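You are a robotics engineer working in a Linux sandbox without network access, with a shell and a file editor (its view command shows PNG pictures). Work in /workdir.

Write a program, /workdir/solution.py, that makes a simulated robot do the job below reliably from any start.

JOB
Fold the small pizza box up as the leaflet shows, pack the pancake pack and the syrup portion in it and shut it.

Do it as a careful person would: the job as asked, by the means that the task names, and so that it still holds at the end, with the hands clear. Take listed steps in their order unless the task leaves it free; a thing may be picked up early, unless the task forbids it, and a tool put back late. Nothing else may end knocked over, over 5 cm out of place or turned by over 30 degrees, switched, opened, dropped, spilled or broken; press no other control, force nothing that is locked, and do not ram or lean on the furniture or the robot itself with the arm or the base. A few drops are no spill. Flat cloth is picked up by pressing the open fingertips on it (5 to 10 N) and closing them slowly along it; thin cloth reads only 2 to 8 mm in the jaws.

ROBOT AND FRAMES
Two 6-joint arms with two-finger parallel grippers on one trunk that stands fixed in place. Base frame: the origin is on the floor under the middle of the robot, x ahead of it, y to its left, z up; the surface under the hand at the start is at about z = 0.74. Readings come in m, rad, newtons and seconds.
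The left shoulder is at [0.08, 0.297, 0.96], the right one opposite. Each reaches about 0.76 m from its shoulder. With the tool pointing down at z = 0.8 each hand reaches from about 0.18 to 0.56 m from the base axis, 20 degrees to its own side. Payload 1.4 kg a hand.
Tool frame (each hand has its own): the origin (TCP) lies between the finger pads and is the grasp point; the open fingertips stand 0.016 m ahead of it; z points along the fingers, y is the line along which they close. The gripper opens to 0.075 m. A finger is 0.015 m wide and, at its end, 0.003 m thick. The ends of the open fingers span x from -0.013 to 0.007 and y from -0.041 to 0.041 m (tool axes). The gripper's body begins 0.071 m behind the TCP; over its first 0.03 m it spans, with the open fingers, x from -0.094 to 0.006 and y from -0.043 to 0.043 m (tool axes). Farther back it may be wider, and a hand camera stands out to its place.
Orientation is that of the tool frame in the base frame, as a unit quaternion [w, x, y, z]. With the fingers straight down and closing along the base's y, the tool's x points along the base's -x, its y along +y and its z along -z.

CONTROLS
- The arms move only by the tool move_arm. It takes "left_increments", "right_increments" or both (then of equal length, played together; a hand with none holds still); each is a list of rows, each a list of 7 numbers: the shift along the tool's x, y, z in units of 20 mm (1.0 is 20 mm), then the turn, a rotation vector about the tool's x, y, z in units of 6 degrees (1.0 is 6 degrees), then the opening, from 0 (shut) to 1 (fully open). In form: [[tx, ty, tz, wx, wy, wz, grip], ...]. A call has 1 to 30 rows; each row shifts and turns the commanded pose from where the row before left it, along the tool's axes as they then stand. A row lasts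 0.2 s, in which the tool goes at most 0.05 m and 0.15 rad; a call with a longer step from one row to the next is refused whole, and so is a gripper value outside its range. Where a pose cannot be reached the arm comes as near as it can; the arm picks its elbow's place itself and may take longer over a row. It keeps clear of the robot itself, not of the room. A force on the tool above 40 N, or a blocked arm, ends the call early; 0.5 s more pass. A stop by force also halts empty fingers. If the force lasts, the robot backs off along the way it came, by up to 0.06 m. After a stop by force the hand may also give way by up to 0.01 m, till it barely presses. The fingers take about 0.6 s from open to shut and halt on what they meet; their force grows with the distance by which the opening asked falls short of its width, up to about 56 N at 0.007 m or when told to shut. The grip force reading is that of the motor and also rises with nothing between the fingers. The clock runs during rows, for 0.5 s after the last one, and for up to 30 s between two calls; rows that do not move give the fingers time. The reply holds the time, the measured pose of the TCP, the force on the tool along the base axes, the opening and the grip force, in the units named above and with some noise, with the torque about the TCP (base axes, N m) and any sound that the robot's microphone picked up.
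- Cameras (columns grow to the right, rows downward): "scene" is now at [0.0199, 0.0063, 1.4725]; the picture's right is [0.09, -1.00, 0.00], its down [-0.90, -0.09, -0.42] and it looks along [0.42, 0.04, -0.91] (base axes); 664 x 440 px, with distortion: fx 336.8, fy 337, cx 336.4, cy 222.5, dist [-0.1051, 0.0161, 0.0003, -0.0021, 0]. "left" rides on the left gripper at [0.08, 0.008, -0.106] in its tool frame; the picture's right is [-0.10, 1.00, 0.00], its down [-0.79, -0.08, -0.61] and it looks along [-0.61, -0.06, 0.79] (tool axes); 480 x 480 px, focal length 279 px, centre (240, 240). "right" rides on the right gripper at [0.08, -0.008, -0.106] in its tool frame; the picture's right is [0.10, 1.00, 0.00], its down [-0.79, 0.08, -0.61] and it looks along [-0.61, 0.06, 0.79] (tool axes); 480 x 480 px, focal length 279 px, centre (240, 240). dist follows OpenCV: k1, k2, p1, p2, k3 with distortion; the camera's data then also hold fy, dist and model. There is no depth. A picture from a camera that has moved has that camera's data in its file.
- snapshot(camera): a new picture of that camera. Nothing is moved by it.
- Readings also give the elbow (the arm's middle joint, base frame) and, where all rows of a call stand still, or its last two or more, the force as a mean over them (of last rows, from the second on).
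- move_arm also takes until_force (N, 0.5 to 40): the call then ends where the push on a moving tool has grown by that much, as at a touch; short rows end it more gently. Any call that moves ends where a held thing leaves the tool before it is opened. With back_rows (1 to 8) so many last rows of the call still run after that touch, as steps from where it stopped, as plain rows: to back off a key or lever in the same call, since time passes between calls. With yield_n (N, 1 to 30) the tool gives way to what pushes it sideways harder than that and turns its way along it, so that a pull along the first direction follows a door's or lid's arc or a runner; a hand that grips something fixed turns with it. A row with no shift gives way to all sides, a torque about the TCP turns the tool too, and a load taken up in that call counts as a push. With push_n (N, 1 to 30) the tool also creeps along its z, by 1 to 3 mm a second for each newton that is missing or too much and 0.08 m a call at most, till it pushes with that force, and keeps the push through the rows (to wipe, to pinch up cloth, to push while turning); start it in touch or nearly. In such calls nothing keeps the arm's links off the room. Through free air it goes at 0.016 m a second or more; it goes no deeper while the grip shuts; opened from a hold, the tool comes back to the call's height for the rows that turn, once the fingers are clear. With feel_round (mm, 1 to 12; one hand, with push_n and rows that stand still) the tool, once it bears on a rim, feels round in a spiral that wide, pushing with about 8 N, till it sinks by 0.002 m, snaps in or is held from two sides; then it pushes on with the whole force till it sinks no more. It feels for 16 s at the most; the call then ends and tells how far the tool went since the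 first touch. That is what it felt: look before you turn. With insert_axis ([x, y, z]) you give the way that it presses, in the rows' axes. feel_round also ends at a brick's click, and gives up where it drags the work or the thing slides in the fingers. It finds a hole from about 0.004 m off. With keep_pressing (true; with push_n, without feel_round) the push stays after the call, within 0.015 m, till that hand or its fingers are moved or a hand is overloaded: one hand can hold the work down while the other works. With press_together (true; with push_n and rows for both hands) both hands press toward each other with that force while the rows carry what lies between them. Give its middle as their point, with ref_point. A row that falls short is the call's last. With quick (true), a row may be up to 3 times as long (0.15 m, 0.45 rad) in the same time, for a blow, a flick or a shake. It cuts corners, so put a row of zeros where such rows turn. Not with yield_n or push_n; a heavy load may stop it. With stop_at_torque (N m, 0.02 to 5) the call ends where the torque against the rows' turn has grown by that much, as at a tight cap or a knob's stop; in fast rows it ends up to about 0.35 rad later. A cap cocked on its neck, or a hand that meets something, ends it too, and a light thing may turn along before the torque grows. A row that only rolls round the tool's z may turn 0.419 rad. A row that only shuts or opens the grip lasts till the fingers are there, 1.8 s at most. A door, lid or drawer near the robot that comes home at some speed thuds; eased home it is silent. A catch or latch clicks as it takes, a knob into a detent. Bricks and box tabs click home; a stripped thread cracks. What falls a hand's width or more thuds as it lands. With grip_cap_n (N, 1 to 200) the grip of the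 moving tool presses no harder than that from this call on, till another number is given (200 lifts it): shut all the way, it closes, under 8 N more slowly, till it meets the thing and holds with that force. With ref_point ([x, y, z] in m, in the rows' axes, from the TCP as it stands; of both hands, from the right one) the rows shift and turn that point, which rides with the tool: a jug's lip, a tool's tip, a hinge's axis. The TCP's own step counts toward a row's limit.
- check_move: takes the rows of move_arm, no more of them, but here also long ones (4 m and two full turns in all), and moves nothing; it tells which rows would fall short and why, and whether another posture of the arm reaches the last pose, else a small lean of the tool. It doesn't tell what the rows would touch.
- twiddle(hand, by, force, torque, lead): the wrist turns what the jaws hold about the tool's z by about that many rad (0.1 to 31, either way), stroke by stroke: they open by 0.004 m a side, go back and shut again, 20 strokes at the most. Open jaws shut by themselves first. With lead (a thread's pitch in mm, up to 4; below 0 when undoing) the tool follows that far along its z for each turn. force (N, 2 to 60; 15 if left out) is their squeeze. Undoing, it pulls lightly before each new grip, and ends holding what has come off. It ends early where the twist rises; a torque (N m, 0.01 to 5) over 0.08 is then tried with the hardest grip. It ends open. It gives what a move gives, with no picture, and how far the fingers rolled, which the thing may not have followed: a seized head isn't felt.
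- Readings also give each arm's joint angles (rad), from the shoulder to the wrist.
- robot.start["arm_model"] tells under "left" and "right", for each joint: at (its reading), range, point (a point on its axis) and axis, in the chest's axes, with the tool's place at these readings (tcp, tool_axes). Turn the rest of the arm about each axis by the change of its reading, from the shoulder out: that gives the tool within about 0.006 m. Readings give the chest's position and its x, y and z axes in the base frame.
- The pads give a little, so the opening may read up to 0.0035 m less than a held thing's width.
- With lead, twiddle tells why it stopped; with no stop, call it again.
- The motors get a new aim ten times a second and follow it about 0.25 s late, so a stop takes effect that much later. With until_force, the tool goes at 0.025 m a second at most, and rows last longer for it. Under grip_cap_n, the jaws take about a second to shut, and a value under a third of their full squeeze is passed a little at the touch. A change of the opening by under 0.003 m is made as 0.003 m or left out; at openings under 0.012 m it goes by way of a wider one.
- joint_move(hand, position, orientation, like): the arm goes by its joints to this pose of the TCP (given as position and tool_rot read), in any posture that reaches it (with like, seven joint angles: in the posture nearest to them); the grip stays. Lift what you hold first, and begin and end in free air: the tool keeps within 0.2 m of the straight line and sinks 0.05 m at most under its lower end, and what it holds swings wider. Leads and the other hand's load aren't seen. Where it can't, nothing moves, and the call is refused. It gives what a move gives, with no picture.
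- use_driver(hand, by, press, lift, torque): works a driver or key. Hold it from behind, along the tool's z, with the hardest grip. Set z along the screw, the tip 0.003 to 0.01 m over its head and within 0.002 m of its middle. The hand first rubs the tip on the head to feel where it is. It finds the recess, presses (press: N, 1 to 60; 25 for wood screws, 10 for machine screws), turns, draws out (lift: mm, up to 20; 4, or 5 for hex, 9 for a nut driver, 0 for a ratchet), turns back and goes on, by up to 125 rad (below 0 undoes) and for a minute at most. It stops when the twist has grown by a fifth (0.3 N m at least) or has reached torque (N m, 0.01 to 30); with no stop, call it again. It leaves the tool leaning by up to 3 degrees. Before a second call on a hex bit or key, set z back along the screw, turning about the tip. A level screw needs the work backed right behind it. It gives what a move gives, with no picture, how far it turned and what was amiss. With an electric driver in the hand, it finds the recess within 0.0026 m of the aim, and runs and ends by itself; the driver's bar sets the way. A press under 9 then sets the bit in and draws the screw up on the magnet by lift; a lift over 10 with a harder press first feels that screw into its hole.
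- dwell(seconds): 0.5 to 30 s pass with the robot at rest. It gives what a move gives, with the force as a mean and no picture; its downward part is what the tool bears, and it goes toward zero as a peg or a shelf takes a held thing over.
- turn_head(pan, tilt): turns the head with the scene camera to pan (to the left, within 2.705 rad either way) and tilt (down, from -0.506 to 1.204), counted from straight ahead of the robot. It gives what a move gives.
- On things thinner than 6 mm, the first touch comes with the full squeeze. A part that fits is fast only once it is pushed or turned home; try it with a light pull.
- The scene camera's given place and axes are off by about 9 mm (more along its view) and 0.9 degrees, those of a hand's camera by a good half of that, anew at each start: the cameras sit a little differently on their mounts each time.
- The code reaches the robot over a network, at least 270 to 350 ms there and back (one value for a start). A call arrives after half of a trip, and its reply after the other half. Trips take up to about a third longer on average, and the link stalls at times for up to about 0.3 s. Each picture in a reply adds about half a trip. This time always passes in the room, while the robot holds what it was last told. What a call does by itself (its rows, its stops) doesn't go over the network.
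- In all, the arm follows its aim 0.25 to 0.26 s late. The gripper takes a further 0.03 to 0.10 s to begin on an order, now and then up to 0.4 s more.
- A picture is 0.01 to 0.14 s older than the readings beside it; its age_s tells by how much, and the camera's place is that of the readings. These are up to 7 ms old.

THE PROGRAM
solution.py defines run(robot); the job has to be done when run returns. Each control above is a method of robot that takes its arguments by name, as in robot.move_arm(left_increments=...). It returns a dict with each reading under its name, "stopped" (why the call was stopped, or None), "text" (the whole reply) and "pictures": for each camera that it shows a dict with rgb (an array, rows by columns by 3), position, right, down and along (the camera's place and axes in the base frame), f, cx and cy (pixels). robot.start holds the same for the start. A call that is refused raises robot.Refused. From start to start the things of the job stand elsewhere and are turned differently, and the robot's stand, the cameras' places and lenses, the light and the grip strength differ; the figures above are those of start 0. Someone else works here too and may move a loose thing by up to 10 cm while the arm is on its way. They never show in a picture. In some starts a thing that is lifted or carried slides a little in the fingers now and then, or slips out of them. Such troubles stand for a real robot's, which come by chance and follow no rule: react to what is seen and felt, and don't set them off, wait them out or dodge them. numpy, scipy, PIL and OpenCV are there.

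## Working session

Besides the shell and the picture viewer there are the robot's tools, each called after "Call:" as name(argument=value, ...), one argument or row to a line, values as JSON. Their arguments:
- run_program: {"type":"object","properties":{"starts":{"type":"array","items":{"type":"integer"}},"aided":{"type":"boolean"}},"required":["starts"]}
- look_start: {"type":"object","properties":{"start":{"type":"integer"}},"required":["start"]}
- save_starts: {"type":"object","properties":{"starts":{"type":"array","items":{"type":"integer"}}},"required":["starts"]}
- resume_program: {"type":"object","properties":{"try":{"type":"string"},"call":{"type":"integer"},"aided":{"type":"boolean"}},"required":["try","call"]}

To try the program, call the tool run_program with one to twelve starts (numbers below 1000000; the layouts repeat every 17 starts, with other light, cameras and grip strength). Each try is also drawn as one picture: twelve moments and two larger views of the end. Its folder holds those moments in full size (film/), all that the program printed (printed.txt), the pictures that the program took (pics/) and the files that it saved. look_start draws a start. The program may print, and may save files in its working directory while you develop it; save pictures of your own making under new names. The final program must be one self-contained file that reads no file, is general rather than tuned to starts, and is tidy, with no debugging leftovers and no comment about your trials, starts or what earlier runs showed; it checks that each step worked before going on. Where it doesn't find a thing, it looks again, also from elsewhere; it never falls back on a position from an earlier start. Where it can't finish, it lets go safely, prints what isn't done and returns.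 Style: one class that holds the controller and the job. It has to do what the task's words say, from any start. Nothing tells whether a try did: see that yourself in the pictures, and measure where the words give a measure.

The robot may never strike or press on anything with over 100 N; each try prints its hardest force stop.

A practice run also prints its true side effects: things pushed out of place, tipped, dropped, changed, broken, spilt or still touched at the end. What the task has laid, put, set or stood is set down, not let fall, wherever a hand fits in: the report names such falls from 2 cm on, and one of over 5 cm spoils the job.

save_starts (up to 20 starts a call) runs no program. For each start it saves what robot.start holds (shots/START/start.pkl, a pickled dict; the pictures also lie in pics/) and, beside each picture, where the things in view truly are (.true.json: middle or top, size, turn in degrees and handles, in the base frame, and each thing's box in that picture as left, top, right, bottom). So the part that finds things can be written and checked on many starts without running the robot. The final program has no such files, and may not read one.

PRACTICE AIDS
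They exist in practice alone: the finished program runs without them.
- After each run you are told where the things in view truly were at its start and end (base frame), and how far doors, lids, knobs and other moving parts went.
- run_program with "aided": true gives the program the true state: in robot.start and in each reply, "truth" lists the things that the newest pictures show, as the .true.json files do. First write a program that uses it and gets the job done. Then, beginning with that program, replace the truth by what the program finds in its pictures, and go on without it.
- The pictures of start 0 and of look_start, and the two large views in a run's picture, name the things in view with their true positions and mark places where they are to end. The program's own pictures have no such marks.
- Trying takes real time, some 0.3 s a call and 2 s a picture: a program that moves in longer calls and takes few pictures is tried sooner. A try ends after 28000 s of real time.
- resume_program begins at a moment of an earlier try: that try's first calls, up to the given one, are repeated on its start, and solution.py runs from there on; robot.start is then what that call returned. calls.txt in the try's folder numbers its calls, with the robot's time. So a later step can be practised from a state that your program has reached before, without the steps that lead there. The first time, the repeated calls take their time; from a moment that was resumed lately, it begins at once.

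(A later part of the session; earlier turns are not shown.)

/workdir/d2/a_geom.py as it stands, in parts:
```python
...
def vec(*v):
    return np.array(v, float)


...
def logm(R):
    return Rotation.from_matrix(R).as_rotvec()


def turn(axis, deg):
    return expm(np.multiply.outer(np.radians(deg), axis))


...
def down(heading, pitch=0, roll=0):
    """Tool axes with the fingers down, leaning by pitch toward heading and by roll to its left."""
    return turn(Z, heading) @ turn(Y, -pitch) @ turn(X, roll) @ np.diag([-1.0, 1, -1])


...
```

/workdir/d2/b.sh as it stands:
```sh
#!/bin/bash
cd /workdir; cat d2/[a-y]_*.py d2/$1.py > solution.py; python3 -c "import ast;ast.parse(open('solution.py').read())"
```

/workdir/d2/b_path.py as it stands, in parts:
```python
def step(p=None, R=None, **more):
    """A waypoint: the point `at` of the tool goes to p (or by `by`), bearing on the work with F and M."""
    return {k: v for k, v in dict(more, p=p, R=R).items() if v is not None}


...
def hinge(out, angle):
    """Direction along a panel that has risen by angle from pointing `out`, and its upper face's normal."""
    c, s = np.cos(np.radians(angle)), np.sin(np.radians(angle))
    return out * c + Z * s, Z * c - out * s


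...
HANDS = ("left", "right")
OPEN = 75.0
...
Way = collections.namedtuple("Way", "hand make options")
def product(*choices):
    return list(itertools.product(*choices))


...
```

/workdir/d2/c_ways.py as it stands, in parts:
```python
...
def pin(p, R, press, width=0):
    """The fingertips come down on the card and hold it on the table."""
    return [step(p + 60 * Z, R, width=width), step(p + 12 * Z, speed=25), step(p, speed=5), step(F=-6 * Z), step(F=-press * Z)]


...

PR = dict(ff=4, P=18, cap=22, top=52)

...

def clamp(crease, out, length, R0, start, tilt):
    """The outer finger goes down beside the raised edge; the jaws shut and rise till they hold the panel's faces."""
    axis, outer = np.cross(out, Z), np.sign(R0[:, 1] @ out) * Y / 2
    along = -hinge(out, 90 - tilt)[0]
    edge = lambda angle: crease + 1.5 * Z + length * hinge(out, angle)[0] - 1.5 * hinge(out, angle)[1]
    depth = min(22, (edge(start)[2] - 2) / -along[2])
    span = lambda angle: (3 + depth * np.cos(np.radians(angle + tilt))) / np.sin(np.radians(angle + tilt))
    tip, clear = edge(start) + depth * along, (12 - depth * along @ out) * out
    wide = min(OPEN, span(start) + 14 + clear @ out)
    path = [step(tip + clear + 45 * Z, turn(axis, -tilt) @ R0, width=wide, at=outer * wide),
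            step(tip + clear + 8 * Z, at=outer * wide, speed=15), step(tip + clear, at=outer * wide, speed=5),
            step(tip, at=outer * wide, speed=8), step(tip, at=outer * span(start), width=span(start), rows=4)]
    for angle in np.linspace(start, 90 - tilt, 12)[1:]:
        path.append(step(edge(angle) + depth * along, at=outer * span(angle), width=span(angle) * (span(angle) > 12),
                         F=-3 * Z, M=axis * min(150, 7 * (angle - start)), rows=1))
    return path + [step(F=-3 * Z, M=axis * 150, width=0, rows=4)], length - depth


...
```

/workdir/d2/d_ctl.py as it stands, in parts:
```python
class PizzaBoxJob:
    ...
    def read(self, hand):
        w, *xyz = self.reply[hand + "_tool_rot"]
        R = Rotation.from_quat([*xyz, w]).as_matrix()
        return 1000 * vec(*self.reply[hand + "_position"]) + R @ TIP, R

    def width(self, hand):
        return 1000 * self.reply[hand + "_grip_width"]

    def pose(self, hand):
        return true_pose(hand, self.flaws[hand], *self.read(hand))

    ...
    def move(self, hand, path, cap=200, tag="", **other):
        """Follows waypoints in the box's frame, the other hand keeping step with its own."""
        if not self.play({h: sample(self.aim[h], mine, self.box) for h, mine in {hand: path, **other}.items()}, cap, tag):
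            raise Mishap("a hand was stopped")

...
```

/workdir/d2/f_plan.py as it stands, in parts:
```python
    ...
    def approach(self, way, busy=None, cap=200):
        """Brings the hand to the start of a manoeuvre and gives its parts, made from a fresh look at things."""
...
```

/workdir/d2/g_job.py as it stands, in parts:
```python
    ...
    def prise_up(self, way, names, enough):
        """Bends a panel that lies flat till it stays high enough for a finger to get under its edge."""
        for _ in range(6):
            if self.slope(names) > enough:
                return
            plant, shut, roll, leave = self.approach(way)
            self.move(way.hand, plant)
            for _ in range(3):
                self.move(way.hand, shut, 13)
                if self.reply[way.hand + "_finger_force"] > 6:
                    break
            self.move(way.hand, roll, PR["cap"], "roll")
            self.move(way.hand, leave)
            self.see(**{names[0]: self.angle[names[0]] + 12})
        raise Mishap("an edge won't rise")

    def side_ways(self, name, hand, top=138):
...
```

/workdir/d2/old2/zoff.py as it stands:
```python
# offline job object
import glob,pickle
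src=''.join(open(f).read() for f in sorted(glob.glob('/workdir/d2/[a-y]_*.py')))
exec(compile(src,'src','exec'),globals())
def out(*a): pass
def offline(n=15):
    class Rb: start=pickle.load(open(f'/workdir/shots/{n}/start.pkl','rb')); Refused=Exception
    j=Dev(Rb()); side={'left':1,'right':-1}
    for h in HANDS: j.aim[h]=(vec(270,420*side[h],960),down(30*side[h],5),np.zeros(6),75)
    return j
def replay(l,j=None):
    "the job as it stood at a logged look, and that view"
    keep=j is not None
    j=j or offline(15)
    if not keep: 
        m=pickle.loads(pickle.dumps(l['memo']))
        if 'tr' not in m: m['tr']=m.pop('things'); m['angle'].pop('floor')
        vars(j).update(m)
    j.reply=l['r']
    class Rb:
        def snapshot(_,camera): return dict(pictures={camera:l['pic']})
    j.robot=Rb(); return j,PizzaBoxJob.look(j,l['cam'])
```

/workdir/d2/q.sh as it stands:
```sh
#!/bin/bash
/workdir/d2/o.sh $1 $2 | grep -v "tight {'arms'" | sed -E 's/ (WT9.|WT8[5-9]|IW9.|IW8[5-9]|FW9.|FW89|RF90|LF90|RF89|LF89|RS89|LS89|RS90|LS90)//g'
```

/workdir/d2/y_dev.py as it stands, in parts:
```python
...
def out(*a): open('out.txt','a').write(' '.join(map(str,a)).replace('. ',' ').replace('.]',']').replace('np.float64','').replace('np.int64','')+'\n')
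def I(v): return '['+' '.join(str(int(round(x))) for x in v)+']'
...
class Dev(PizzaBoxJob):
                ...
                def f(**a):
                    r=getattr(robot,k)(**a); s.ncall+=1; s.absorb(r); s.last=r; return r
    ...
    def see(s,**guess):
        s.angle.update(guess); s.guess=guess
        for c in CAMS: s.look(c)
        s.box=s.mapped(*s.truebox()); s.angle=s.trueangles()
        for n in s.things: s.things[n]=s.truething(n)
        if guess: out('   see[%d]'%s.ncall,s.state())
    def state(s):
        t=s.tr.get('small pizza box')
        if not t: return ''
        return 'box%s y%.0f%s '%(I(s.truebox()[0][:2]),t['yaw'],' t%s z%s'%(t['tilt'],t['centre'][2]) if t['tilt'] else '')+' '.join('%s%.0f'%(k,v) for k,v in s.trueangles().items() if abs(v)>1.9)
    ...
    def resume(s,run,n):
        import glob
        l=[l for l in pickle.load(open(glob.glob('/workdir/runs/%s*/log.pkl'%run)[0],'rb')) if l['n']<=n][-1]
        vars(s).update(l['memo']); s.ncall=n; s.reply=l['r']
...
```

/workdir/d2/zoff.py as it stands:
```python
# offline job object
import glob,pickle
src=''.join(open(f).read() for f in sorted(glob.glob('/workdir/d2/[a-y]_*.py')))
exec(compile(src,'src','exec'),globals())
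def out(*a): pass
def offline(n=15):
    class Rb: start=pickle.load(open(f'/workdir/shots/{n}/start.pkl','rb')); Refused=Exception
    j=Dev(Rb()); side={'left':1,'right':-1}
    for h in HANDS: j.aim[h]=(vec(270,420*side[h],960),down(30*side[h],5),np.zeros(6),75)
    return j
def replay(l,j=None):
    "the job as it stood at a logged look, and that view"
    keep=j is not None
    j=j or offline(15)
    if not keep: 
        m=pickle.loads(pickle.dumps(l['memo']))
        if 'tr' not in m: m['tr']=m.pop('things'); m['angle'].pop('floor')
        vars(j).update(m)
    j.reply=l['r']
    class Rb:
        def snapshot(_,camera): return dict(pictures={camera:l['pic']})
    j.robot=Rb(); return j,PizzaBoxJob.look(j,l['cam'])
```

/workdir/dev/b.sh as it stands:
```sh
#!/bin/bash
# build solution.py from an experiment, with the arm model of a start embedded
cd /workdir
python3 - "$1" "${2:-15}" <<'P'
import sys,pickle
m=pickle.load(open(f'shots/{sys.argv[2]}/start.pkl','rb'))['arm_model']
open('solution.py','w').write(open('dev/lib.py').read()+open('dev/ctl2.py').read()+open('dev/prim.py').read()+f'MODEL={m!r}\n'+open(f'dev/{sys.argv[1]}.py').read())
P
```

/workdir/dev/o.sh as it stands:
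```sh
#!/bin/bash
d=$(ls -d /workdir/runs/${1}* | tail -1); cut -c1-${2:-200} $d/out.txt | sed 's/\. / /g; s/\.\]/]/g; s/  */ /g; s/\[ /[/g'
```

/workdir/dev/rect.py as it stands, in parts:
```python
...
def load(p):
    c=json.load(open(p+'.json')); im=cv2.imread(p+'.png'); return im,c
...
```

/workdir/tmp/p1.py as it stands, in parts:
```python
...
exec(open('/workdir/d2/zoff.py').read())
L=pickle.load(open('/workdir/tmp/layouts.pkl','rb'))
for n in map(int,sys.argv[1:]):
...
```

```bash
cd /workdir/d2; cat c_vision.py; cat o.sh m.py
```

```text
# ---- Pictures. A view is a picture's lens and colour maps with the camera's true place p and axes R.
def given_pose(picture):
    u, _, v = np.linalg.svd(np.c_[picture["right"], picture["down"], picture["along"]])
    return 1000 * vec(*picture["position"]), u @ v


def project(view, points):
    """Pixels of points in the room; far outside the picture for those that the camera can't see."""
    x, y, z = np.moveaxis((points - view["p"]) @ view["R"], -1, 0)
    x, y = x / np.maximum(z, 15), y / np.maximum(z, 15)
    k1, k2, p1, p2, k3 = view.get("dist", [0] * 5)
    r = np.minimum(x * x + y * y, 2.5)
    d = 1 + r * (k1 + r * (k2 + r * k3))
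    u = view["f"] * (x * d + 2 * p1 * x * y + p2 * (r + 2 * x * x)) + view["cx"] - 0.5
    v = view.get("fy", view["f"]) * (y * d + p1 * (r + 2 * y * y) + 2 * p2 * x * y) + view["cy"] - 0.5
    return np.where((z > 15)[..., None], np.stack([u, v], -1), -1e4)


def pick(image, pixels, outside=np.nan):
    flat = np.float32(pixels).reshape(-1, pixels.shape[-2], 2)
    values = [cv2.remap(np.float32(image), part, None, cv2.INTER_LINEAR, borderValue=outside) for part in np.array_split(flat, 1 + len(flat) // 30000)]
    return np.concatenate(values).reshape(pixels.shape[:-1])


def paint(view, solids):
    """The pixels covered by convex solids, each given by points on it."""
    mask = np.zeros(view["rgb"].shape[:2], np.uint8)
    for points in solids:
        pixels = project(view, points)
        pixels = pixels[np.abs(pixels).max(1) < 5e3]
        if len(pixels) > 2:
            cv2.fillConvexPoly(mask, cv2.convexHull(np.int32(8 * pixels + 0.5)), 1, shift=3)
    return mask


def develop(view, hidden):
    """Adds the maps: log brightness, warmth of colour, and brown (1) against grey (-1) with 0 for unknown."""
    rgb = cv2.GaussianBlur(np.float32(view["rgb"]), (0, 0), 0.7)
    light, tint = np.log(rgb.mean(2) + 4), (rgb[..., 0] - rgb[..., 2]) / (rgb.sum(2) + 30)
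    grey = (tint < 0.1) & (light > np.percentile(light, 40)) & (hidden == 0)
    cast, level = (np.median(tint[grey]), np.median(light[grey])) if grey.any() else (0, light.mean())
    brown = np.clip((tint - cast - 0.095) / 0.04, -1, 1)
    dark = cv2.morphologyEx(np.uint8((light < level - 0.75) & (brown < 0)), cv2.MORPH_OPEN, np.ones((4, 4)))
    unknown = cv2.dilate(dark, np.ones((5, 5))) | hidden
    view.update(light=light, tint=np.where(unknown, np.nan, tint - cast), brown=np.where(unknown, 0, brown), hidden=hidden)
    return view


BALL = unit(np.array(list(itertools.product((-1, 0, 1), repeat=3)), float))
CUBE = np.array(list(itertools.product((-1, 1), repeat=3)), float)
FINGER = np.array([(x, y, z) for z, xs, ys in ((1, (-9, 7), (-1.5, 5)), (-85, (-60, 9), (-1.5, 32))) for x in xs for y in ys], float)
PALM = vec(-42, 0, -104) + CUBE * (50, 50, 17)
FINGERTIP = vec(5.3, 1.6, -0.5)  # the corner that a hand's camera sees uppermost, from the jaw's face


def edging(outline, gap=6):
    """Points along an outline, in the middle of the card's thickness, and the outward direction at each."""
    corners, points = np.c_[outline, np.full(len(outline), 1.5)], []
    for a, b in zip(corners, np.roll(corners, -1, 0)):
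        n = int(np.linalg.norm(b - a) / gap)
        points += [(a + (b - a) * (i + 0.5) / n, unit(np.cross(b - a, Z))) for i in range(n)]
    return np.array(points).swapaxes(0, 1)


def lineage(name):
    return [name] + lineage(PANELS[name][0]) if PANELS[name][0] else []


CREASES = list(PANELS)[1:]
EDGES = {name: edging(panel[3]) for name, panel in PANELS.items()}
SLABS = {name: np.array([p + z * Z for p in np.r_[EDGES[name][0][::4], np.c_[panel[3], np.full(len(panel[3]), 1.5)]] for z in (-1.5, 1.5)])
         for name, panel in PANELS.items()}
HANGS_ON = np.array([[crease in lineage(name) for crease in CREASES] for name in PANELS for _ in EDGES[name][0]])


def slabs(box, angle):
    return [t + SLABS[name] @ Q.T for name, (t, Q) in placements(angle, box).items()]


def contour(view, placed):
    """The panels' edges as the camera sees them: points, their pixels, and outward directions in the picture."""
    middle, out, normal = (np.concatenate(part) for part in zip(*[
        (t + EDGES[name][0] @ Q.T, EDGES[name][1] @ Q.T, np.tile(Q[:, 2], (len(EDGES[name][0]), 1))) for name, (t, Q) in placed.items()]))
    sight = view["p"] - middle
    points = middle - normal * np.sign((sight * out).sum(1) * (sight * normal).sum(1))[:, None]
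    pixels = project(view, points)
    across = unit(project(view, points + np.cross(normal, out)) - pixels)[:, ::-1] * (1, -1)
    return points, pixels, across * np.sign(((project(view, points + out) - pixels) * across).sum(1))[:, None]


def outline_gaps(view, box, angle, span):
    """For the points on the card's outline, how many pixels farther out the brown ends in the picture."""
    points, pixels, across = contour(view, placements(angle, box))
    covered = pick(paint(view, slabs(box, angle)), pixels[:, None] + across[:, None] * vec(2.5, 4.5)[:, None], 1).max(1)
    offsets = np.arange(-span - 2, span + 2.01, 0.5)
    profile = pick(view["tint"], pixels[:, None] + across[:, None] * offsets[:, None])
    fall, offsets = np.nan_to_num(profile[:, :-4] - profile[:, 4:]), offsets[2:-2]
    peak = (fall * (1 - 0.3 * np.abs(offsets) / span)).argmax(1)
    height = fall[np.arange(len(fall)), peak]
    weight = np.maximum(fall - height[:, None] / 2, 0) * (np.abs(offsets - offsets[peak, None]) < 2.1)
    visible = (covered < 0.3) & np.isfinite(profile[:, len(offsets) // 2 - 2:][:, :9]).all(1)
    return points, across, weight @ offsets / (weight.sum(1) + 1e-9), visible, visible & (height > 0.03)


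def align(views, box, angle, spread, spans):
    """Fits the box's place, its crease angles and the cameras' poses to the outlines in the views.

    `spread` holds how far each may be off: under "box" and under a camera's name (mm, degrees), under a crease's
    name in degrees. Returns the box, the angles, the share of the outline that fits, and the fit's information.
    """
    sigma = [np.r_[[spread.get("box", (0, 0))[0]] * 2, np.radians([spread.get("box", (0, 0))[1]] + [spread.get(c, 0) for c in CREASES])]]
    sigma += [np.r_[[spread[v["name"]][0]] * 3, [np.radians(spread[v["name"]][1])] * 3, 0.4] for v in views]
    sigma, angle = np.concatenate(sigma) + 1e-6, dict(angle)
    moved, n = np.zeros(len(sigma)), 3 + len(CREASES)
    for span in spans:
        placed, rows, gaps, seen = placements(angle, box), [], [], 0
        for i, view in enumerate(views):
            points, across, gap, visible, found = outline_gaps(view, box, angle, span)
            points, across, local = points[found], across[found], (points[found] - view["p"]) @ view["R"]
            pull = view["f"] / local[:, 2:] * np.c_[across, -(across * local[:, :2]).sum(1) / local[:, 2]] @ view["R"].T
            J = np.zeros((len(points), len(sigma)))
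            J[:, :3] = np.c_[pull[:, :2], np.cross(points - box[0], pull)[:, 2]]
            for j, crease in enumerate(CREASES):
                (t, Q), (_, point, out, _) = placed[crease], PANELS[crease]
                J[:, 3 + j] = np.cross(points - t - Q @ vec(*point, 1.5), pull) @ np.cross(Q @ out, Q[:, 2]) * HANGS_ON[found, j]
            J[:, n + 7 * i:n + 7 * i + 7] = np.c_[-pull, -np.cross(points - view["p"], pull), np.ones(len(points))]
            rows.append(J)
            gaps.append(gap[found] - moved[n + 7 * i + 6])
            seen += visible.sum()
        J, gap, change, scale = np.concatenate(rows), np.concatenate(gaps), 0 * moved, max(0.6, span / 5)
        for wide in (3, 1.5, 1, 1):
            weight = 0.25 / (scale ** 2 + ((gap - J @ change) / wide) ** 2)
            information = J.T @ (J * weight[:, None])
            change = np.linalg.solve(information + np.diag(sigma ** -2), J.T @ (weight * gap) - moved / sigma ** 2)
        moved += change
        box = box[0] + vec(*change[:2], 0), expm(change[2] * Z) @ box[1]
        angle.update({c: angle[c] + np.degrees(d) for c, d in zip(CREASES, change[3:])})
        for view, d in zip(views, change[n:].reshape(-1, 7)):
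            view.update(p=view["p"] + d[:3], R=expm(d[3:6]) @ view["R"])
    return box, angle, (np.abs(gap - J @ change) < 1.5).sum() / max(seen, 40), information


def swivel(view, box):
    """Turns a roughly known camera till the flat blank is brown just inside its outline and grey just outside."""
    points, out = (np.concatenate(part) for part in zip(*EDGES.values()))
    free = np.array([all(cv2.pointPolygonTest(np.float32(panel[3]), p[:2], False) < 0 for panel in PANELS.values()) for p in points + 9 * out])
    local = (box[0] + np.stack([points - 9 * out, points + 9 * out])[:, free] @ box[1].T - view["p"]) @ view["R"]
    turns = expm(np.radians(list(itertools.product(np.arange(-13.5, 14, 1.5), np.arange(-13.5, 14, 1.5), np.arange(-9, 10, 3)))))
    inner, outer = (pick(view["brown"], project(dict(view, p=0, R=np.eye(3)), rim @ turns), 0) for rim in local)
    view["R"] = view["R"] @ turns[(inner - outer).sum(1).argmax()]


def fingertip(light, guess):
    """The pixel of a dark finger's tip."""
    u, v = np.int32(guess) - 32
    patch = cv2.resize(np.exp(light[v:v + 64, u:u + 64]), None, fx=4, fy=4, interpolation=cv2.INTER_CUBIC)
    _, labels, stats, _ = cv2.connectedComponentsWithStats(np.uint8(patch < (np.percentile(patch, 2) + np.median(patch)) / 2))
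    rows, columns = np.nonzero(labels == 1 + stats[1:, cv2.CC_STAT_AREA].argmax())
    top = rows < rows.min() + 12
    return vec(u, v) + (vec(columns[top].mean(), rows[top].mean()) + 0.5) / 4 - 0.5


PITCH = 4.0
PLAN = np.mgrid[0:900:PITCH, -720:720:PITCH, TABLE:TABLE + 1][..., 0].transpose(1, 2, 0)


def match(view, image, solids, pose, reach, turns):
    """The score and the pose at which convex solids on the table cover a map best, within reach of a pose."""
    plan, best = pick(image, project(view, PLAN), 0), (-9, pose)
    allowed = np.linalg.norm(PLAN - pose[0], axis=-1) < reach
    for axes in turn(Z, turns) @ pose[1]:
        rays = [pose[0] + solid @ axes.T - view["p"] for solid in solids]
        shadows = [(view["p"] - pose[0] + ray * (TABLE - view["p"][2]) / np.minimum(ray[:, 2:], -60))[:, 1::-1] / PITCH for ray in rays]
        half = min(200, int(max(np.abs(part).max() for part in shadows)) + 6)
        shape = np.zeros((2 * half + 1,) * 2, np.uint8)
        for part in shadows:
            cv2.fillConvexPoly(shape, cv2.convexHull(np.int32(8 * (part + half) + 0.5)), 1, shift=3)
        rim = cv2.dilate(shape, np.ones((7, 7))) - shape
        score = np.where(allowed, cv2.filter2D(plan, -1, np.float32(shape / shape.sum() - rim / rim.sum()) / 2, borderType=cv2.BORDER_CONSTANT), -9)
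        if score.max() > best[0]:
            best = score.max(), (PLAN.reshape(-1, 3)[score.argmax()], axes)
    return best


def find_edge(view):
    """A point of the table's near edge and the direction from there across the table."""
    reach, heading = (a.ravel() for a in np.meshgrid(np.arange(130, 420, 4.0), np.arange(-30, 30.1, 1)))
    axes = turn(Z, heading)
    light = np.where(view["hidden"], np.nan, view["light"])
    line = lambda ahead: pick(light, project(view, (reach[:, None] * X + TABLE * Z + ahead * axes[..., 0])[:, None]
                                             + np.linspace(-360, 360, 40)[:, None] * axes[:, None, :, 1]))
    best = np.nan_to_num(np.clip(line(7) - line(-7), -0.5, 0.5)).sum(1).argmax()
    return vec(reach[best], 0, TABLE), axes[best, :, 0]


def find_leaflet(view):
    """The middle, the axes and the half sizes of the leaflet, a light sheet with brown drawings that leans back."""
    half, length, lean = 210, 297, turn(Y, 27)
    light = np.where(view["hidden"] | (view["brown"] > 0.5), np.nan, view["light"])
    rim = [(y * Y, lean @ Z, -X) for y in np.linspace(-half, half, 16)[1:-1]]
    rim += [(side * half * Y + s * lean @ Z, -side * Y, side * Y) for side in (1, -1) for s in np.linspace(10, 200, 8)]
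    inner, outer = np.array([(p + 7 * a, p + 7 * b) for p, a, b in rim]).swapaxes(0, 1)
    face = np.array([y * Y + s * lean @ Z for y in np.linspace(-170, 170, 6) for s in (45, 125, 200)])
    drawings = cv2.blur(np.float32(view["brown"] > 0), (25, 25))
    best = vec(660, 50, 0)
    for reach, gap in ((vec(240, 300, 36), vec(8, 15, 3)), (vec(10, 20, 4), vec(2, 4, 1))):
        poses = best + np.array(list(itertools.product(*[np.arange(-r, r + 0.1, g) for r, g in zip(reach, gap)])))
        axes = turn(Z, poses[:, 2])
        at = lambda image, points: pick(image, project(view, (poses * (1, 1, 0) + TABLE * Z)[:, None] + points @ axes.swapaxes(1, 2)))
        score = np.nan_to_num(np.clip(at(light, inner) - at(light, outer), -0.2, 0.2)).mean(1) / 0.2
        score += np.nan_to_num(np.minimum(at(drawings, face), 0.1)).mean(1) * 5
        best = poses[score.argmax()]
    axes = turn(Z, best[2]) @ lean
    return vec(*best[:2], TABLE) + axes @ vec(15, 0, length / 2), axes, vec(15, half, length / 2)


# The things to pack: their sizes, and points on their skins.
SIZES = {"pancake pack": vec(115, 52, 22), "syrup portion": vec(48, 48, 18)}
SKINS = {"pancake pack": (CUBE + Z) * (56, 25, 10),
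         "syrup portion": np.concatenate([turn(Z, np.arange(0, 360, 30)) @ point for point in (vec(24, 0, 18), vec(20, 0, 0))])}
#!/bin/bash
d=$(ls -d /workdir/runs/* | tail -1); [ -n "$1" ] && d=$(ls -d /workdir/runs/${1}* | tail -1); echo $d; cut -c1-${2:-220} $d/out.txt
import sys,glob,cv2,numpy as np
# montage of a run's pictures: m.py run [pattern] [cols] [height]
d=sorted(glob.glob(f'/workdir/runs/{sys.argv[1]}*'))[-1]; pats=(sys.argv[2] if len(sys.argv)>2 else '').split(',')
fs=[f for f in sorted(glob.glob(d+'/pics/*.png')) if any(p in f.split('/')[-1] for p in pats)]; cols=int(sys.argv[3]) if len(sys.argv)>3 else 4; H=int(sys.argv[4]) if len(sys.argv)>4 else 360
ims=[]
for f in fs:
    im=cv2.imread(f)
    if im.shape[1]>500: im=im[20:400,140:520]
    im=cv2.resize(im,(H,H),interpolation=cv2.INTER_CUBIC if H>im.shape[0] else cv2.INTER_AREA); cv2.putText(im,f.split('/')[-1][:-4],(4,14),0,.5,(0,255,255),1); ims.append(im)
ims+=[0*ims[0]]*(-len(ims)%cols)
cv2.imwrite('/workdir/tmp/a.png',np.vstack([np.hstack(ims[i:i+cols]) for i in range(0,len(ims),cols)]))
```

```bash
cd /workdir; d2/q.sh 086_start11 190 | head -50; echo; d2/q.sh 086_start2 190 | head -30
```

```text
/workdir/runs/086_start11
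gauge [-2 4 0] chi2 0.5 18
  # == lifting an edge of the blank 43
roll[50] l[-77 11 0] e[13 11 -21] F[3 1 -9] r[-4 4 -1] | box[360 -8] y14   
   see[54] box[358 -8] y14 
roll[58] l[-77 12 1] e[13 12 -21] F[0 0 -9] r[-4 3 -1] | box[350 -3] y14   
   see[62] box[349 -4] y14 
roll[66] l[-84 3 5] e[6 3 -17] F[1 0 0] r[-2 16 -2] | box[350 -2] y14   stopped in row 15 (left hand): the force on the tool passed its limit 
  # MISHAP a hand was stopped
roll[82] l[-76 11 1] e[14 11 -21] F[2 3 -8] r[-3 3 -1] | box[341 -1] y14   
   see[86] box[337 -2] y14 
roll[90] l[-76 11 2] e[15 11 -20] F[1 0 -9] r[-3 3 -2] | box[330 2] y13   
   see[94] box[328 2] y13 
roll[98] l[-76 13 1] e[14 13 -20] F[2 2 -7] r[-3 4 -1] | box[325 5] y13   
   see[102] box[322 5] y13 
roll[106] l[-75 10 2] e[15 10 -19] F[1 1 -8] r[-3 4 -2] | box[314 10] y13   
   see[110] box[313 11] y13 
roll[114] l[-77 10 2] e[13 10 -20] F[1 2 -9] r[-3 4 -1] | box[307 15] y13   
   see[118] box[304 15] y13 
roll[122] l[-78 11 2] e[13 11 -19] F[1 2 -8] r[-3 4 -2] | box[296 20] y13   
   see[126] box[293 19] y13 
  # MISHAP an edge won't rise
roll[140] l[-79 17 2] e[12 17 -20] F[2 1 -8] r[-4 3 -1] | box[292 21] y13   
   see[144] box[289 21] y12 
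roll[148] l[-77 11 4] e[13 11 -18] F[2 2 -7] w1/0 r[-3 4 -2] | box[282 27] y13   
   see[152] box[281 26] y12 
roll[156] l[-81 26 3] e[9 26 -19] F[3 0 -10] r[-6 3 0] | box[281 27] y13   
   see[160] box[278 26] y12 
roll[164] l[-76 12 3] e[14 12 -19] F[2 2 -9] r[-4 3 -2] | box[270 33] y12   
   see[168] box[268 31] y12 
roll[172] l[-76 9 4] e[14 9 -18] F[0 3 -7] r[-3 4 -2] | box[264 37] y12   
   see[176] box[263 37] y12 
roll[180] l[-76 12 4] e[14 12 -18] F[2 2 -7] r[-4 4 -1] | box[255 45] y12   
   see[184] box[254 45] y12 
  # MISHAP an edge won't rise
roll[198] l[-77 13 3] e[13 13 -19] F[2 2 -7] r[-4 4 -1] | box[250 49] y12   
   see[202] box[247 49] y12 
roll[206] l[-76 10 3] e[14 10 -18] F[2 1 -6] r[-2 4 -1] | box[238 55] y12   
   see[210] box[234 55] y11 
roll[217] l[-78 -53 2] e[12 9 -19] F[1 2 -6] r[-2 4 -1] | box[226 62] y11   
   see[221] box[223 62] y10 
roll[225] l[-108 -64 6] e[-18 -2 -16] F[0 -1 -1] w50/0 r[0 36 0] | box[222 63] y10   stopped in row 4 (left hand): the force on the tool passed its limit a
  # MISHAP a hand was stopped
travel[230] l[-120 339 219] e[-2 -1 -1] F[0 0 -1] w74/0 | box[234 129] y-154 t158 z0.052  [('heard', 'thud')] 
UNFINISHED lifting an edge of the blank
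END robot 526 s, real 378 s, cpu 43 s, calls 234

/workdir/runs/086_start2
gauge [2 -2 0] chi2 0.5 17
  # == lifting an edge of the blank 41
roll[48] l[80 -3 4] e[-10 -3 -18] F[-2 1 -10] r[0 3 0] | box[491 110] y-168 RS3  
   see[52] box[494 109] y-168 RS3
  # choose 2
  tight {'l joints': 1}
roll[59] l[87 -65 12] e[-1 -3 -12] F[-4 0 -11] w20/0 | box[495 109] y-168 RS11  
  tight {'l joints': 2}
   see[63] box[501 106] y-169 RS12
roll[67] l[94 -64 22] e[5 -2 1] F[-1 -1 -14] w41/16 | box[501 107] y-169 RS58  
   see[71] box[506 105] y-170 RS26
  # == folding the first side up 71
  # place -99 -> 30.0 cost 2.0 [-3  1 -3]
take[78] r[88 6 34] e[-4 -4 4] F[0 -1 -3] w2/57 | box[511 109] y-171 RS68  
slide[79] r[83 7 34] e[-8 -3 4] F[1 0 -2] w2/57 | box[458 128] y165 RS68  
   see[83] box[469 124] y164 RS37
  # choose -57
  # MISHAP there is no room
  # choose -57
  # MISHAP there is no room
  # choose -57
  # MISHAP there is no room
  # choose -57
  # MISHAP there is no room
UNFINISHED folding the first side up
END robot 285 s, real 200 s, cpu 39 s, calls 127
```

```bash
cd /workdir; cat > d2/lg.py <<'E'
# lg.py run n0 n1 : per-call readings in the box frame
import sys
exec(open('/workdir/d2/zoff.py').read())
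L=pickle.load(open(glob.glob('/workdir/runs/%s*/log.pkl'%sys.argv[1])[-1],'rb')); a,b=int(sys.argv[2]),int(sys.argv[3]); j=offline(15); prev={}
for l in L:
    if 'tag' not in l: continue
    vars(j).update(l['memo']); j.reply=r=l['r']; c,B=j.box; o='%s[%d]'%(l['tag'],l['n'])
    for h in HANDS:
        moved=h not in prev or np.abs(prev[h]-j.command[h][0]).max()>1e-6; prev[h]=j.command[h][0]
        if not moved and len(sys.argv)<5: continue
        p,R=j.pose(h); w=j.width(h)
        o+=' %s%s tips%s%s e%s F%s w%.1f/%.0f r%s'%(h[0],I((p-c)@B),np.round((p+R[:,1]*w/2-c)@B,1),np.round((p-R[:,1]*w/2-c)@B,1),I((p-j.aim[h][0])@B),I(-vec(*r[h+'_ft_force'])@B),w,r[h+'_finger_force'],I(np.degrees(logm(R@j.aim[h][1].T))@B))
    if a<=l['n']<=b: print(o,j.state()[:60])
E
python3 - <<'E'
import re
s=open('/workdir/d2/lg.py').read().replace("import sys\n","import sys\n",1).replace("L=pickle","np.set_printoptions(precision=1); L=pickle")
open('/workdir/d2/lg.py','w').write(s)
E
mv d2/lg.py d2/lg_.py 2>/dev/null; mv d2/lg_.py d2/lg.py; python3 d2/lg.py 086_start11 44 60; echo; python3 d2/lg.py 086_start2 42 68
```

```text
travel[44] l[-105 2 47] tips[-142.7    1.9   44.9][-67.8   1.3  49.7] e[-1 2 2] F[-1 0 0] w75.0/0 r[0 0 0] box[362 -10] y14 
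[48] l[-107 6 -2] tips[-144.5    5.6   -3.5][-69.7   6.   -0.9] e[-3 6 -3] F[0 1 -18] w74.8/0 r[-2 -1 0] box[362 -10] y14 
[49] l[-100 5 -3] tips[-131.     4.7   -4.3][-69.1   5.4  -1.3] e[0 5 -4] F[4 1 -15] w62.0/10 r[-2 -1 -1] box[364 -9] y14 
roll[50] l[-77 11 0] tips[-77.2  11.4   0.2][-77.2  11.4   0.2] e[13 11 -21] F[3 1 -9] w0.0/15 r[-4 4 -1] box[360 -8] y14 
[51] l[-105 1 43] tips[-142.2    1.    41. ][-68.1   0.8  45.7] e[-1 1 -2] F[2 2 0] w74.2/0 r[0 0 0] box[358 -8] y14 
travel[55] l[-106 2 43] tips[-143.4    1.8   41. ][-69.4   1.4  45.8] e[-2 2 -2] F[1 0 0] w74.2/0 r[0 0 0] box[358 -8] y14 
[56] l[-108 5 -2] tips[-145.     5.1   -3.5][-71.    5.5  -0.8] e[-4 5 -3] F[-1 0 -18] w74.0/0 r[-2 -1 0] box[358 -8] y14 
[57] l[-100 4 -2] tips[-130.7    4.2   -3.9][-70.    4.7  -1. ] e[0 4 -3] F[4 0 -17] w60.8/9 r[-2 -1 -1] box[360 -7] y14 
roll[58] l[-77 12 1] tips[-77.2  12.1   0.9][-77.2  12.1   0.9] e[13 12 -21] F[0 0 -9] w0.0/6 r[-4 3 -1] box[350 -3] y14 
[59] l[-107 0 44] tips[-144.    -0.1   42.1][-70.4  -0.1  46.7] e[-3 0 -1] F[0 0 1] w73.8/0 r[0 0 0] box[349 -4] y14 

travel[42] l[103 1 47] tips[65.7  1.1 49. ][140.5   1.2  44.3] e[-1 1 1] F[0 0 -1] w74.9/0 r[0 0 0] box[497 111] y-168 
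[46] l[108 -3 1] tips[70.4 -4.1  1.9][145.   -2.1   0.2] e[3 -3 0] F[3 0 -17] w74.6/0 r[0 -2 2] box[497 111] y-168 
[47] l[103 -3 2] tips[69.9 -3.9  3.3][136.1  -2.3   0.9] e[3 -3 1] F[-2 1 -19] w66.3/9 r[0 -1 1] box[493 110] y-168 
roll[48] l[80 -3 4] tips[79.6 -2.6  3.8][80.  -2.6  4.1] e[-10 -3 -18] F[-2 1 -10] w0.5/0 r[0 3 0] box[491 110] y-168 RS3
[49] l[105 0 46] tips[67.6 -0.2 48.1][141.6  -0.5  44.3] e[0 0 0] F[0 0 1] w74.1/0 r[0 -1 0] box[494 109] y-168 RS3
travel[53] l[103 -62 44] tips[ 66.4 -62.1  46. ][140.3 -62.1  41.8] e[-1 0 -2] F[0 0 0] w74.1/0 r[0 0 0] box[494 109] y-168 RS3
[57] l[109 -66 2] tips[ 72.  -67.5   2.6][145.6 -65.1   0.8] e[4 -4 1] F[3 0 -19] w73.6/0 r[0 -2 2] box[494 109] y-168 RS3
[58] l[104 -66 3] tips[ 72.1 -67.    3.6][135.8 -65.2   1.6] e[4 -4 2] F[-5 1 -22] w63.7/13 r[0 -2 2] box[490 108] y-168 RS3
roll[59] l[87 -65 12] tips[ 80.2 -65.5   4.7][ 94.7 -65.3  18.5] e[-1 -3 -12] F[-4 0 -11] w20.0/0 r[-1 1 0] box[495 109] y-168 RS11
[60] l[105 -61 45] tips[ 68.6 -60.8  47.4][142.2 -60.6  43.3] e[1 1 0] F[-1 0 1] w73.8/0 r[0 0 0] box[501 106] y-169 RS12
travel[64] l[105 -61 47] tips[ 68.4 -60.8  49.2][142.  -60.7  44.8] e[1 1 1] F[0 1 1] w73.8/0 r[0 0 0] box[501 106] y-169 RS12
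[65] l[110 -65 1] tips[ 72.9 -66.1   2.2][146.5 -64.3   0.5] e[5 -3 1] F[4 -1 -17] w73.6/0 r[0 -2 1] box[500 107] y-169 RS12
[66] l[104 -65 2] tips[ 72.8 -65.2   3.7][135.2 -64.    1.3] e[5 -3 1] F[-4 0 -21] w62.4/12 r[0 -1 1] box[497 106] y-169 RS12
roll[67] l[94 -64 22] tips[ 78.7 -63.6   8.6][109.5 -63.6  35.8] e[5 -2 1] F[-1 -1 -14] w41.1/16 r[0 -1 -1] box[501 107] y-169 RS58
[68] l[107 -61 46] tips[ 70.2 -60.9  48.4][143.9 -61.2  43.9] e[3 1 0] F[0 0 1] w73.8/0 r[0 0 0] box[506 105] y-170 RS26
```

```bash
cd /workdir; cat d2/e2.py; ls runs | tail -14; python3 - <<'E'
s=open('/workdir/d2/c_ways.py').read()
a=s.index("PR = dict"); b=s.index("def clamp(")
open('/workdir/d2/old2/prise_v2.py','w').write(s[a:b])
new='''PR = dict(ff=3, P=17, top=56, bite=1.5, rate=4.0, inset=5)


def prise(crease, out, length, R0, start):
    """One finger pins the card in the crease, the other nips the panel's edge, and the hand rolls the panel up."""
    axis, inner = np.cross(out, Z), -np.sign(R0[:, 1] @ out) * Y / 2
    spot, force = crease + 3 * Z, -PR['ff'] * out - PR['P'] * Z
    flat, wide, span = turn(axis, -3.5) @ R0, length + PR['inset'] + 10, length * np.cos(np.radians(start)) - PR['bite']
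    first = spot - PR['inset'] * out
    plant = [step(first + 45 * Z, flat, width=wide, at=inner * wide), step(first + 10 * Z, at=inner * wide, speed=15),
             step(first, at=inner * wide, speed=5), step(F=-6 * Z, at=inner * wide * 0.7)]
    shut = [step(spot, F=-8 * Z, M=-100 * axis, at=inner * span, width=span, rows=4), step(F=force, M=-100 * axis, at=inner * span)]
    roll = []
    for angle in np.arange(start, PR['top'], 4):
        width = span - 3.2 * np.floor(max(0, angle - start - 4) / PR['rate'] / 3.2 + 0.7)
        roll.append(step(spot, turn(axis, angle - start - 2) @ R0, F=force, M=axis * min(200, 15 * (angle - start)), at=inner * width, width=width, rows=1))
    leave = [step(spot, F=-12 * Z, at=inner * wide, width=wide, rows=3), step(first, flat, F=-5 * Z, at=inner * wide),
             step(), step(by=14 * Z, speed=10), step(by=31 * Z)]
    return plant, shut, roll, leave


'''
open('/workdir/d2/c_ways.py','w').write(s[:a]+new+s[b:])
s=open('/workdir/d2/g_job.py').read()
a=s.index("            self.move(way.hand, plant)\n"); b=s.index("            self.move(way.hand, leave)\n            self.see(**{names[0]")
s=s[:a]+'''            self.move(way.hand, plant + shut, tag="nip")
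            self.move(way.hand, roll, tag="roll")
'''+s[b:]
open('/workdir/d2/g_job.py','w').write(s)
E
cat > d2/e2.py <<'E'
def experiment(j):
    j.resume('086_start11',44)
    way=j.side_ways('LS','left')[1]
    plant,shut,roll,leave=j.approach(way); h=way.hand
    def rep(t):
        p,R=j.pose(h); c,B=j.box; w=j.width(h); f=lambda v:np.round((v-c)@B,1)[[0,2]].tolist()
        out(t,f(p+R[:,1]*w/2),f(p-R[:,1]*w/2),'w%.1f/%.0f'%(w,j.reply[h+'_finger_force']),'F',I(-vec(*j.reply[h+'_ft_force'])@B),j.state())
    j.move(h,plant); rep('plant')
    for s in shut: j.move(h,[s]); rep('shut')
    for s in roll: j.move(h,[s]); rep('roll %.1f'%s['width'])
    j.move(h,leave); rep('leave')
E
d2/b.sh e2; grep -n "" runs/086_start11/calls.txt | sed -n 42,50p | cut -c1-100
```

```text
CAMS=('scene',)
def experiment(j):
    j.resume('082_start11',43)
    jobs=[('LS',-X,j.side_ways('LS',j.back)[1]),('IW',-Y,j.front_ways()[1]),('FL',Y,j.back_ways()[1]),('RS',X,j.side_ways('RS',j.back)[1])]
    for name,o,way in jobs:
      hand=way.hand; out(name,hand,round(j.room_here(way)))
      if j.room_here(way)<0: continue
      j.park('left' if hand=='right' else 'right')
      def tips():
        p,R=j.pose(hand); c,B=j.box; w=j.width(hand); t=sorted([((p+R@Y*s*w/2-c)@B) for s in (1,-1)],key=lambda v:v@o)
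        return '%.0f,%.0f w%.0f/%.0f F%s a%.0f;'%(t[0]@o,t[0][2],w,j.reply[hand+'_finger_force'],I(-vec(*j.reply[hand+'_ft_force'])@B@np.c_[o,Z]),j.trueangles()[name])
      for v in (dict(ff=5,P=19,cap=18),dict(ff=6,P=20,cap=22),dict(ff=6,P=20,cap=27)):
        PR.update(v); plant,shut,roll,leave=j.approach(way); t=''
        j.move(hand,plant); t+=tips()
        for _ in range(2): j.move(hand,shut,PR['cap'])
        t+=tips()
        try:
          for i in range(0,len(roll),3): j.move(hand,roll[i:i+3],PR['cap']); t+=tips()
          j.move(hand,leave)
        except Mishap: j.let_go()
        j.see(); out(v,t,j.state())
        if j.angle[name]>10: break
079_start8
079_start9
080_start1
081_start11
081_start15
081_start2
082_start11
082_start15
083_start11
084_start11
085_start11
086_start11
086_start15
086_start2
42:42 105.7 s snapshot
43:43 106.3 s snapshot
44:44 113.5 s move_arm
45:45 113.9 s snapshot
46:46 114.6 s snapshot
47:47 115.2 s snapshot
48:48 118.6 s move_arm
49:49 120.7 s move_arm
50:50 125.6 s move_arm
```

Call:
resume_program(
  try="086_start11",
  call=44,
  aided=true,
)

```text
start 11: the program ran to its end; ended at 156 s after 23 calls; force stops 0; side effects: none; picture: runs/087_start11/film.png
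truly, at the start (base frame, m): small pizza box middle [0.362, -0.01, 0.741], turned 14.0 degrees; pancake pack middle [0.491, 0.346, 0.751], turned 150.0 degrees; small pizza box inside top [0.361, -0.008, 0.743], turned 14.0 degrees; syrup portion middle [0.427, -0.378, 0.749], turned 17.0 degrees; small pizza box inner wall middle [0.404, -0.174, 0.741], turned to -0.0 degrees (shut 90.0, open 0.0); small pizza box lid middle [0.307, 0.202, 0.741], turned to 0.0 degrees (shut 90.0, open 0.0); small pizza box wall top middle [0.397, -0.147, 0.741], turned to -0.0 degrees (shut 90.0, open 0.0); small pizza box right lid wing middle [0.4, 0.23, 0.741], turned to 0.0 degrees (shut 90.0, open 0.0); small pizza box left front ear middle [0.286, -0.145, 0.741], turned to -0.0 degrees (shut 90.0, open 0.0); small pizza box front wall middle [0.39, -0.119, 0.741], turned to -0.0 degrees (shut 90.0, open 0.0); small pizza box back wall middle [0.334, 0.099, 0.741], turned to -0.0 degrees (shut 90.0, open 0.0); small pizza box right back ear middle [0.438, 0.125, 0.741], turned to 0.0 degrees (shut 90.0, open 0.0); small pizza box left lid wing middle [0.213, 0.182, 0.741], turned to 0.0 degrees (shut 90.0, open 0.0); small pizza box lid flap middle [0.282, 0.302, 0.741], turned to 0.0 degrees (shut 90.0, open 0.0); small pizza box left back ear middle [0.23, 0.072, 0.741], turned to 0.0 degrees (shut 90.0, open 0.0); small pizza box right front ear middle [0.493, -0.092, 0.741], turned to -0.0 degrees (shut 90.0, open 0.0)
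truly, at the end (base frame, m): small pizza box middle [0.362, -0.009, 0.741], turned 15.0 degrees; pancake pack middle [0.491, 0.346, 0.751], turned 150.0 degrees; small pizza box inside top [0.362, -0.008, 0.743], turned 15.0 degrees; syrup portion middle [0.427, -0.378, 0.749], turned 17.0 degrees; small pizza box lid flap middle [0.281, 0.302, 0.741], turned to -0.0 degrees (shut 90.0, open 0.0); small pizza box lid middle [0.307, 0.203, 0.741], turned to 0.0 degrees (shut 90.0, open 0.0); small pizza box right lid wing middle [0.4, 0.231, 0.742], turned to 0.0 degrees (shut 90.0, open 0.0); small pizza box inner wall middle [0.405, -0.173, 0.742], turned to -0.0 degrees (shut 90.0, open 0.0); small pizza box wall top middle [0.398, -0.146, 0.742], turned to -0.0 degrees (shut 90.0, open 0.0); small pizza box back wall middle [0.334, 0.099, 0.741], turned to 0.0 degrees (shut 90.0, open 0.0); small pizza box front wall middle [0.391, -0.118, 0.742], turned to 0.1 degrees (shut 90.0, open 0.0); small pizza box right back ear middle [0.438, 0.126, 0.742], turned to 0.1 degrees (shut 90.0, open 0.0); small pizza box left back ear middle [0.231, 0.072, 0.742], turned to 0.1 degrees (shut 90.0, open 0.0)
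truly, parts that move: small pizza box inner wall turns from 90 (shut) to 0 (open) degrees: -0 at the start, -0 to -0 on the way, -0 at the end; small pizza box lid turns from 90 (shut) to 0 (open) degrees: 0 at the start, -0.1 to 0 on the way, 0 at the end; small pizza box wall top turns from 90 (shut) to 0 (open) degrees: -0 at the start, -0 to -0 on the way, -0 at the end; small pizza box right lid wing turns from 90 (shut) to 0 (open) degrees: 0 at the start, 0 to 0 on the way, 0 at the end; small pizza box left front ear turns from 90 (shut) to 0 (open) degrees: -0 at the start, -0 to -0 on the way, -0 at the end; small pizza box front wall turns from 90 (shut) to 0 (open) degrees: -0 at the start, -0 to 0.1 on the way, 0.1 at the end; small pizza box back wall turns from 90 (shut) to 0 (open) degrees: -0 at the start, -0 to 0.1 on the way, 0 at the end; small pizza box right back ear turns from 90 (shut) to 0 (open) degrees: 0 at the start, 0 to 0.1 on the way, 0.1 at the end
```

```bash
cd /workdir; d2/o.sh
```

```text
/workdir/runs/087_start11
plant [-143.5, -1.1] [-77.6, 2.3] w66.0/0 F [-2 1 -5] box[362 -10] y14 
shut [-134.5, -1.4] [-84.5, 1.1] w50.0/2 F [1 1 -7] box[364 -10] y15 
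shut [-131.0, -3.4] [-81.6, -0.7] w49.4/12 F [2 1 -17] box[364 -10] y15 
roll 49.5 [-130.9, -2.3] [-81.3, -0.8] w49.6/1 F [4 2 -15] box[363 -10] y15 
roll 49.5 [-130.5, 0.9] [-80.9, -0.7] w49.6/2 F [3 2 -15] box[363 -10] y15 LS4
roll 46.3 [-128.8, 4.7] [-80.9, -0.3] w48.2/10 F [4 1 -16] box[363 -10] y15 LS9
roll 46.3 [-126.1, 7.1] [-80.8, -0.8] w46.0/0 F [2 1 -17] box[363 -10] y15 
roll 46.3 [-124.7, 10.3] [-80.3, -0.8] w45.8/0 F [2 1 -16] box[363 -10] y15 
roll 46.3 [-123.2, 13.0] [-79.6, -1.0] w45.8/0 F [2 2 -15] box[363 -10] y15 
roll 43.1 [-118.8, 14.0] [-79.7, -1.4] w42.0/0 F [3 3 -16] box[363 -10] y15 
roll 43.1 [-116.9, 16.3] [-78.9, -1.6] w42.0/0 F [2 2 -15] box[363 -10] y15 
roll 43.1 [-114.8, 17.9] [-78.2, -2.4] w41.8/0 F [1 1 -17] box[363 -10] y15 
roll 39.9 [-111.4, 19.4] [-78.3, -2.6] w39.8/0 F [1 1 -18] box[364 -10] y15 
roll 39.9 [-109.4, 21.6] [-77.8, -2.4] w39.6/0 F [3 0 -16] box[364 -10] y15 
[60] l[-103 4 23] e[-7 4 7] F[0 -1 2] w41/0 | box[365 -10] y15   stopped in row 1 (left hand): the arm was blocked (hand on something o
  File "solution.py", line 1431, in run
    try: experiment(j)
         ~~~~~~~~~~^^^
  File "solution.py", line 1447, in experiment
    for s in roll: j.move(h,[s]); rep('roll %.1f'%s['width'])
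                   ~~~~~~^^^^^^^
  File "solution.py", line 746, in move
    raise Mishap("a hand was stopped")
<run_path>.Mishap: a hand was stopped

END robot 136 s, real 13 s, cpu 2 s, calls 60
```

```bash
cd /workdir; python3 - <<'E'
s=open('/workdir/d2/c_ways.py').read()
a=s.index("PR = dict"); b=s.index("def clamp(")
new='''PR = dict(ff=12, P=16, cap=22, top=56, rows=1, P2=20, ff2=5)


def prise(crease, out, length, R0, start, inset=12):
    """One finger pins the card inside the crease, the other nips the panel's edge and the hand rolls it up."""
    axis, inner = np.cross(out, Z), -np.sign(R0[:, 1] @ out) * Y / 2
    spot, force = crease - inset * out + 3 * Z, -PR['ff'] * out - PR['P'] * Z
    above = max(0, length * np.sin(np.radians(start)) - 3)

    def nip(angle):
        edge = inset * out + length * hinge(out, angle)[0] - 3 * Z
        span = np.linalg.norm(edge)
        return np.degrees(np.arctan2(edge[2], edge @ out) - np.arcsin(above / span)), np.sqrt(span ** 2 - above ** 2)

    flat, wide = turn(axis, -3.5) @ R0, min(OPEN, inset + length + 11)
    plant = [step(spot + 45 * Z, flat, width=wide, at=inner * wide), step(spot + 10 * Z, at=inner * wide, speed=15),
             step(spot, at=inner * wide, speed=5), step(F=-6 * Z, at=inner * wide * 0.7), step(F=-PR['P'] * Z, at=inner * wide * 0.8)]
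    shut = [step(spot, F=force * (0.3, 0.3, 1), M=-100 * axis, at=inner * nip(start)[1], width=0, rows=5),
            step(spot, F=force * (0.8, 0.8, 1), M=-100 * axis, at=inner * nip(start)[1], rows=2)]
    roll = []
    for angle in np.arange(min(62, 2 * start + PR['top']), start + 2, -6)[::-1]:
        tilt, span = nip(angle)
        ease = np.clip((angle - 25) / 30, 0, 1)
        roll.append(step(spot, turn(axis, tilt) @ R0, F=force + ease * (PR['ff'] / 2 * out + 3 * Z), M=axis * min(150, 10 * (angle - start)),
                         at=inner * span, rows=PR['rows']))
    leave = [step(spot, F=-10 * Z, at=inner * wide, width=wide, rows=3), step(spot, flat, F=-5 * Z, at=inner * wide),
             step(), step(by=14 * Z, speed=10), step(by=31 * Z)]
    return plant, shut, roll, leave


'''
open('/workdir/d2/c_ways.py','w').write(s[:a]+new+s[b:])
E
cat > d2/e2.py <<'E'
CAMS=('scene',)
def experiment(j):
    j.resume('086_start11',44)
    way=j.side_ways('LS','left')[1]; h=way.hand
    hold=Way('right',lambda *R:[pin(vec(65,-20,3),down(*R),PR['P2'])+[step(F=-PR['P2']*Z-PR['ff2']*X)]],product((90,120,60,150),(25,15,35)))
    j.hold(hold,way)
    def rep(t):
        p,R=j.pose(h); c,B=j.box; w=j.width(h); f=lambda v:np.round((v-c)@B,1)[[0,2]].tolist()
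        out(t,f(p+R[:,1]*w/2),f(p-R[:,1]*w/2),'w%.1f/%.0f'%(w,j.reply[h+'_finger_force']),'F',I(-vec(*j.reply[h+'_ft_force'])@B),'wind',[int(np.linalg.norm(j.command[k][0]-j.read(k)[0])) for k in HANDS],j.state())
    for v in (dict(),dict(cap=26,ff=14)):
        PR.update(v)
        plant,shut,roll,leave=j.approach(way)
        j.move(h,plant+shut,14); rep('nip')
        j.move(h,roll,PR['cap']); rep('roll')
        j.move(h,leave); rep('leave'); j.see()
        if j.angle['LS']>18: break
E
d2/b.sh e2
```

```text
(no output)
```

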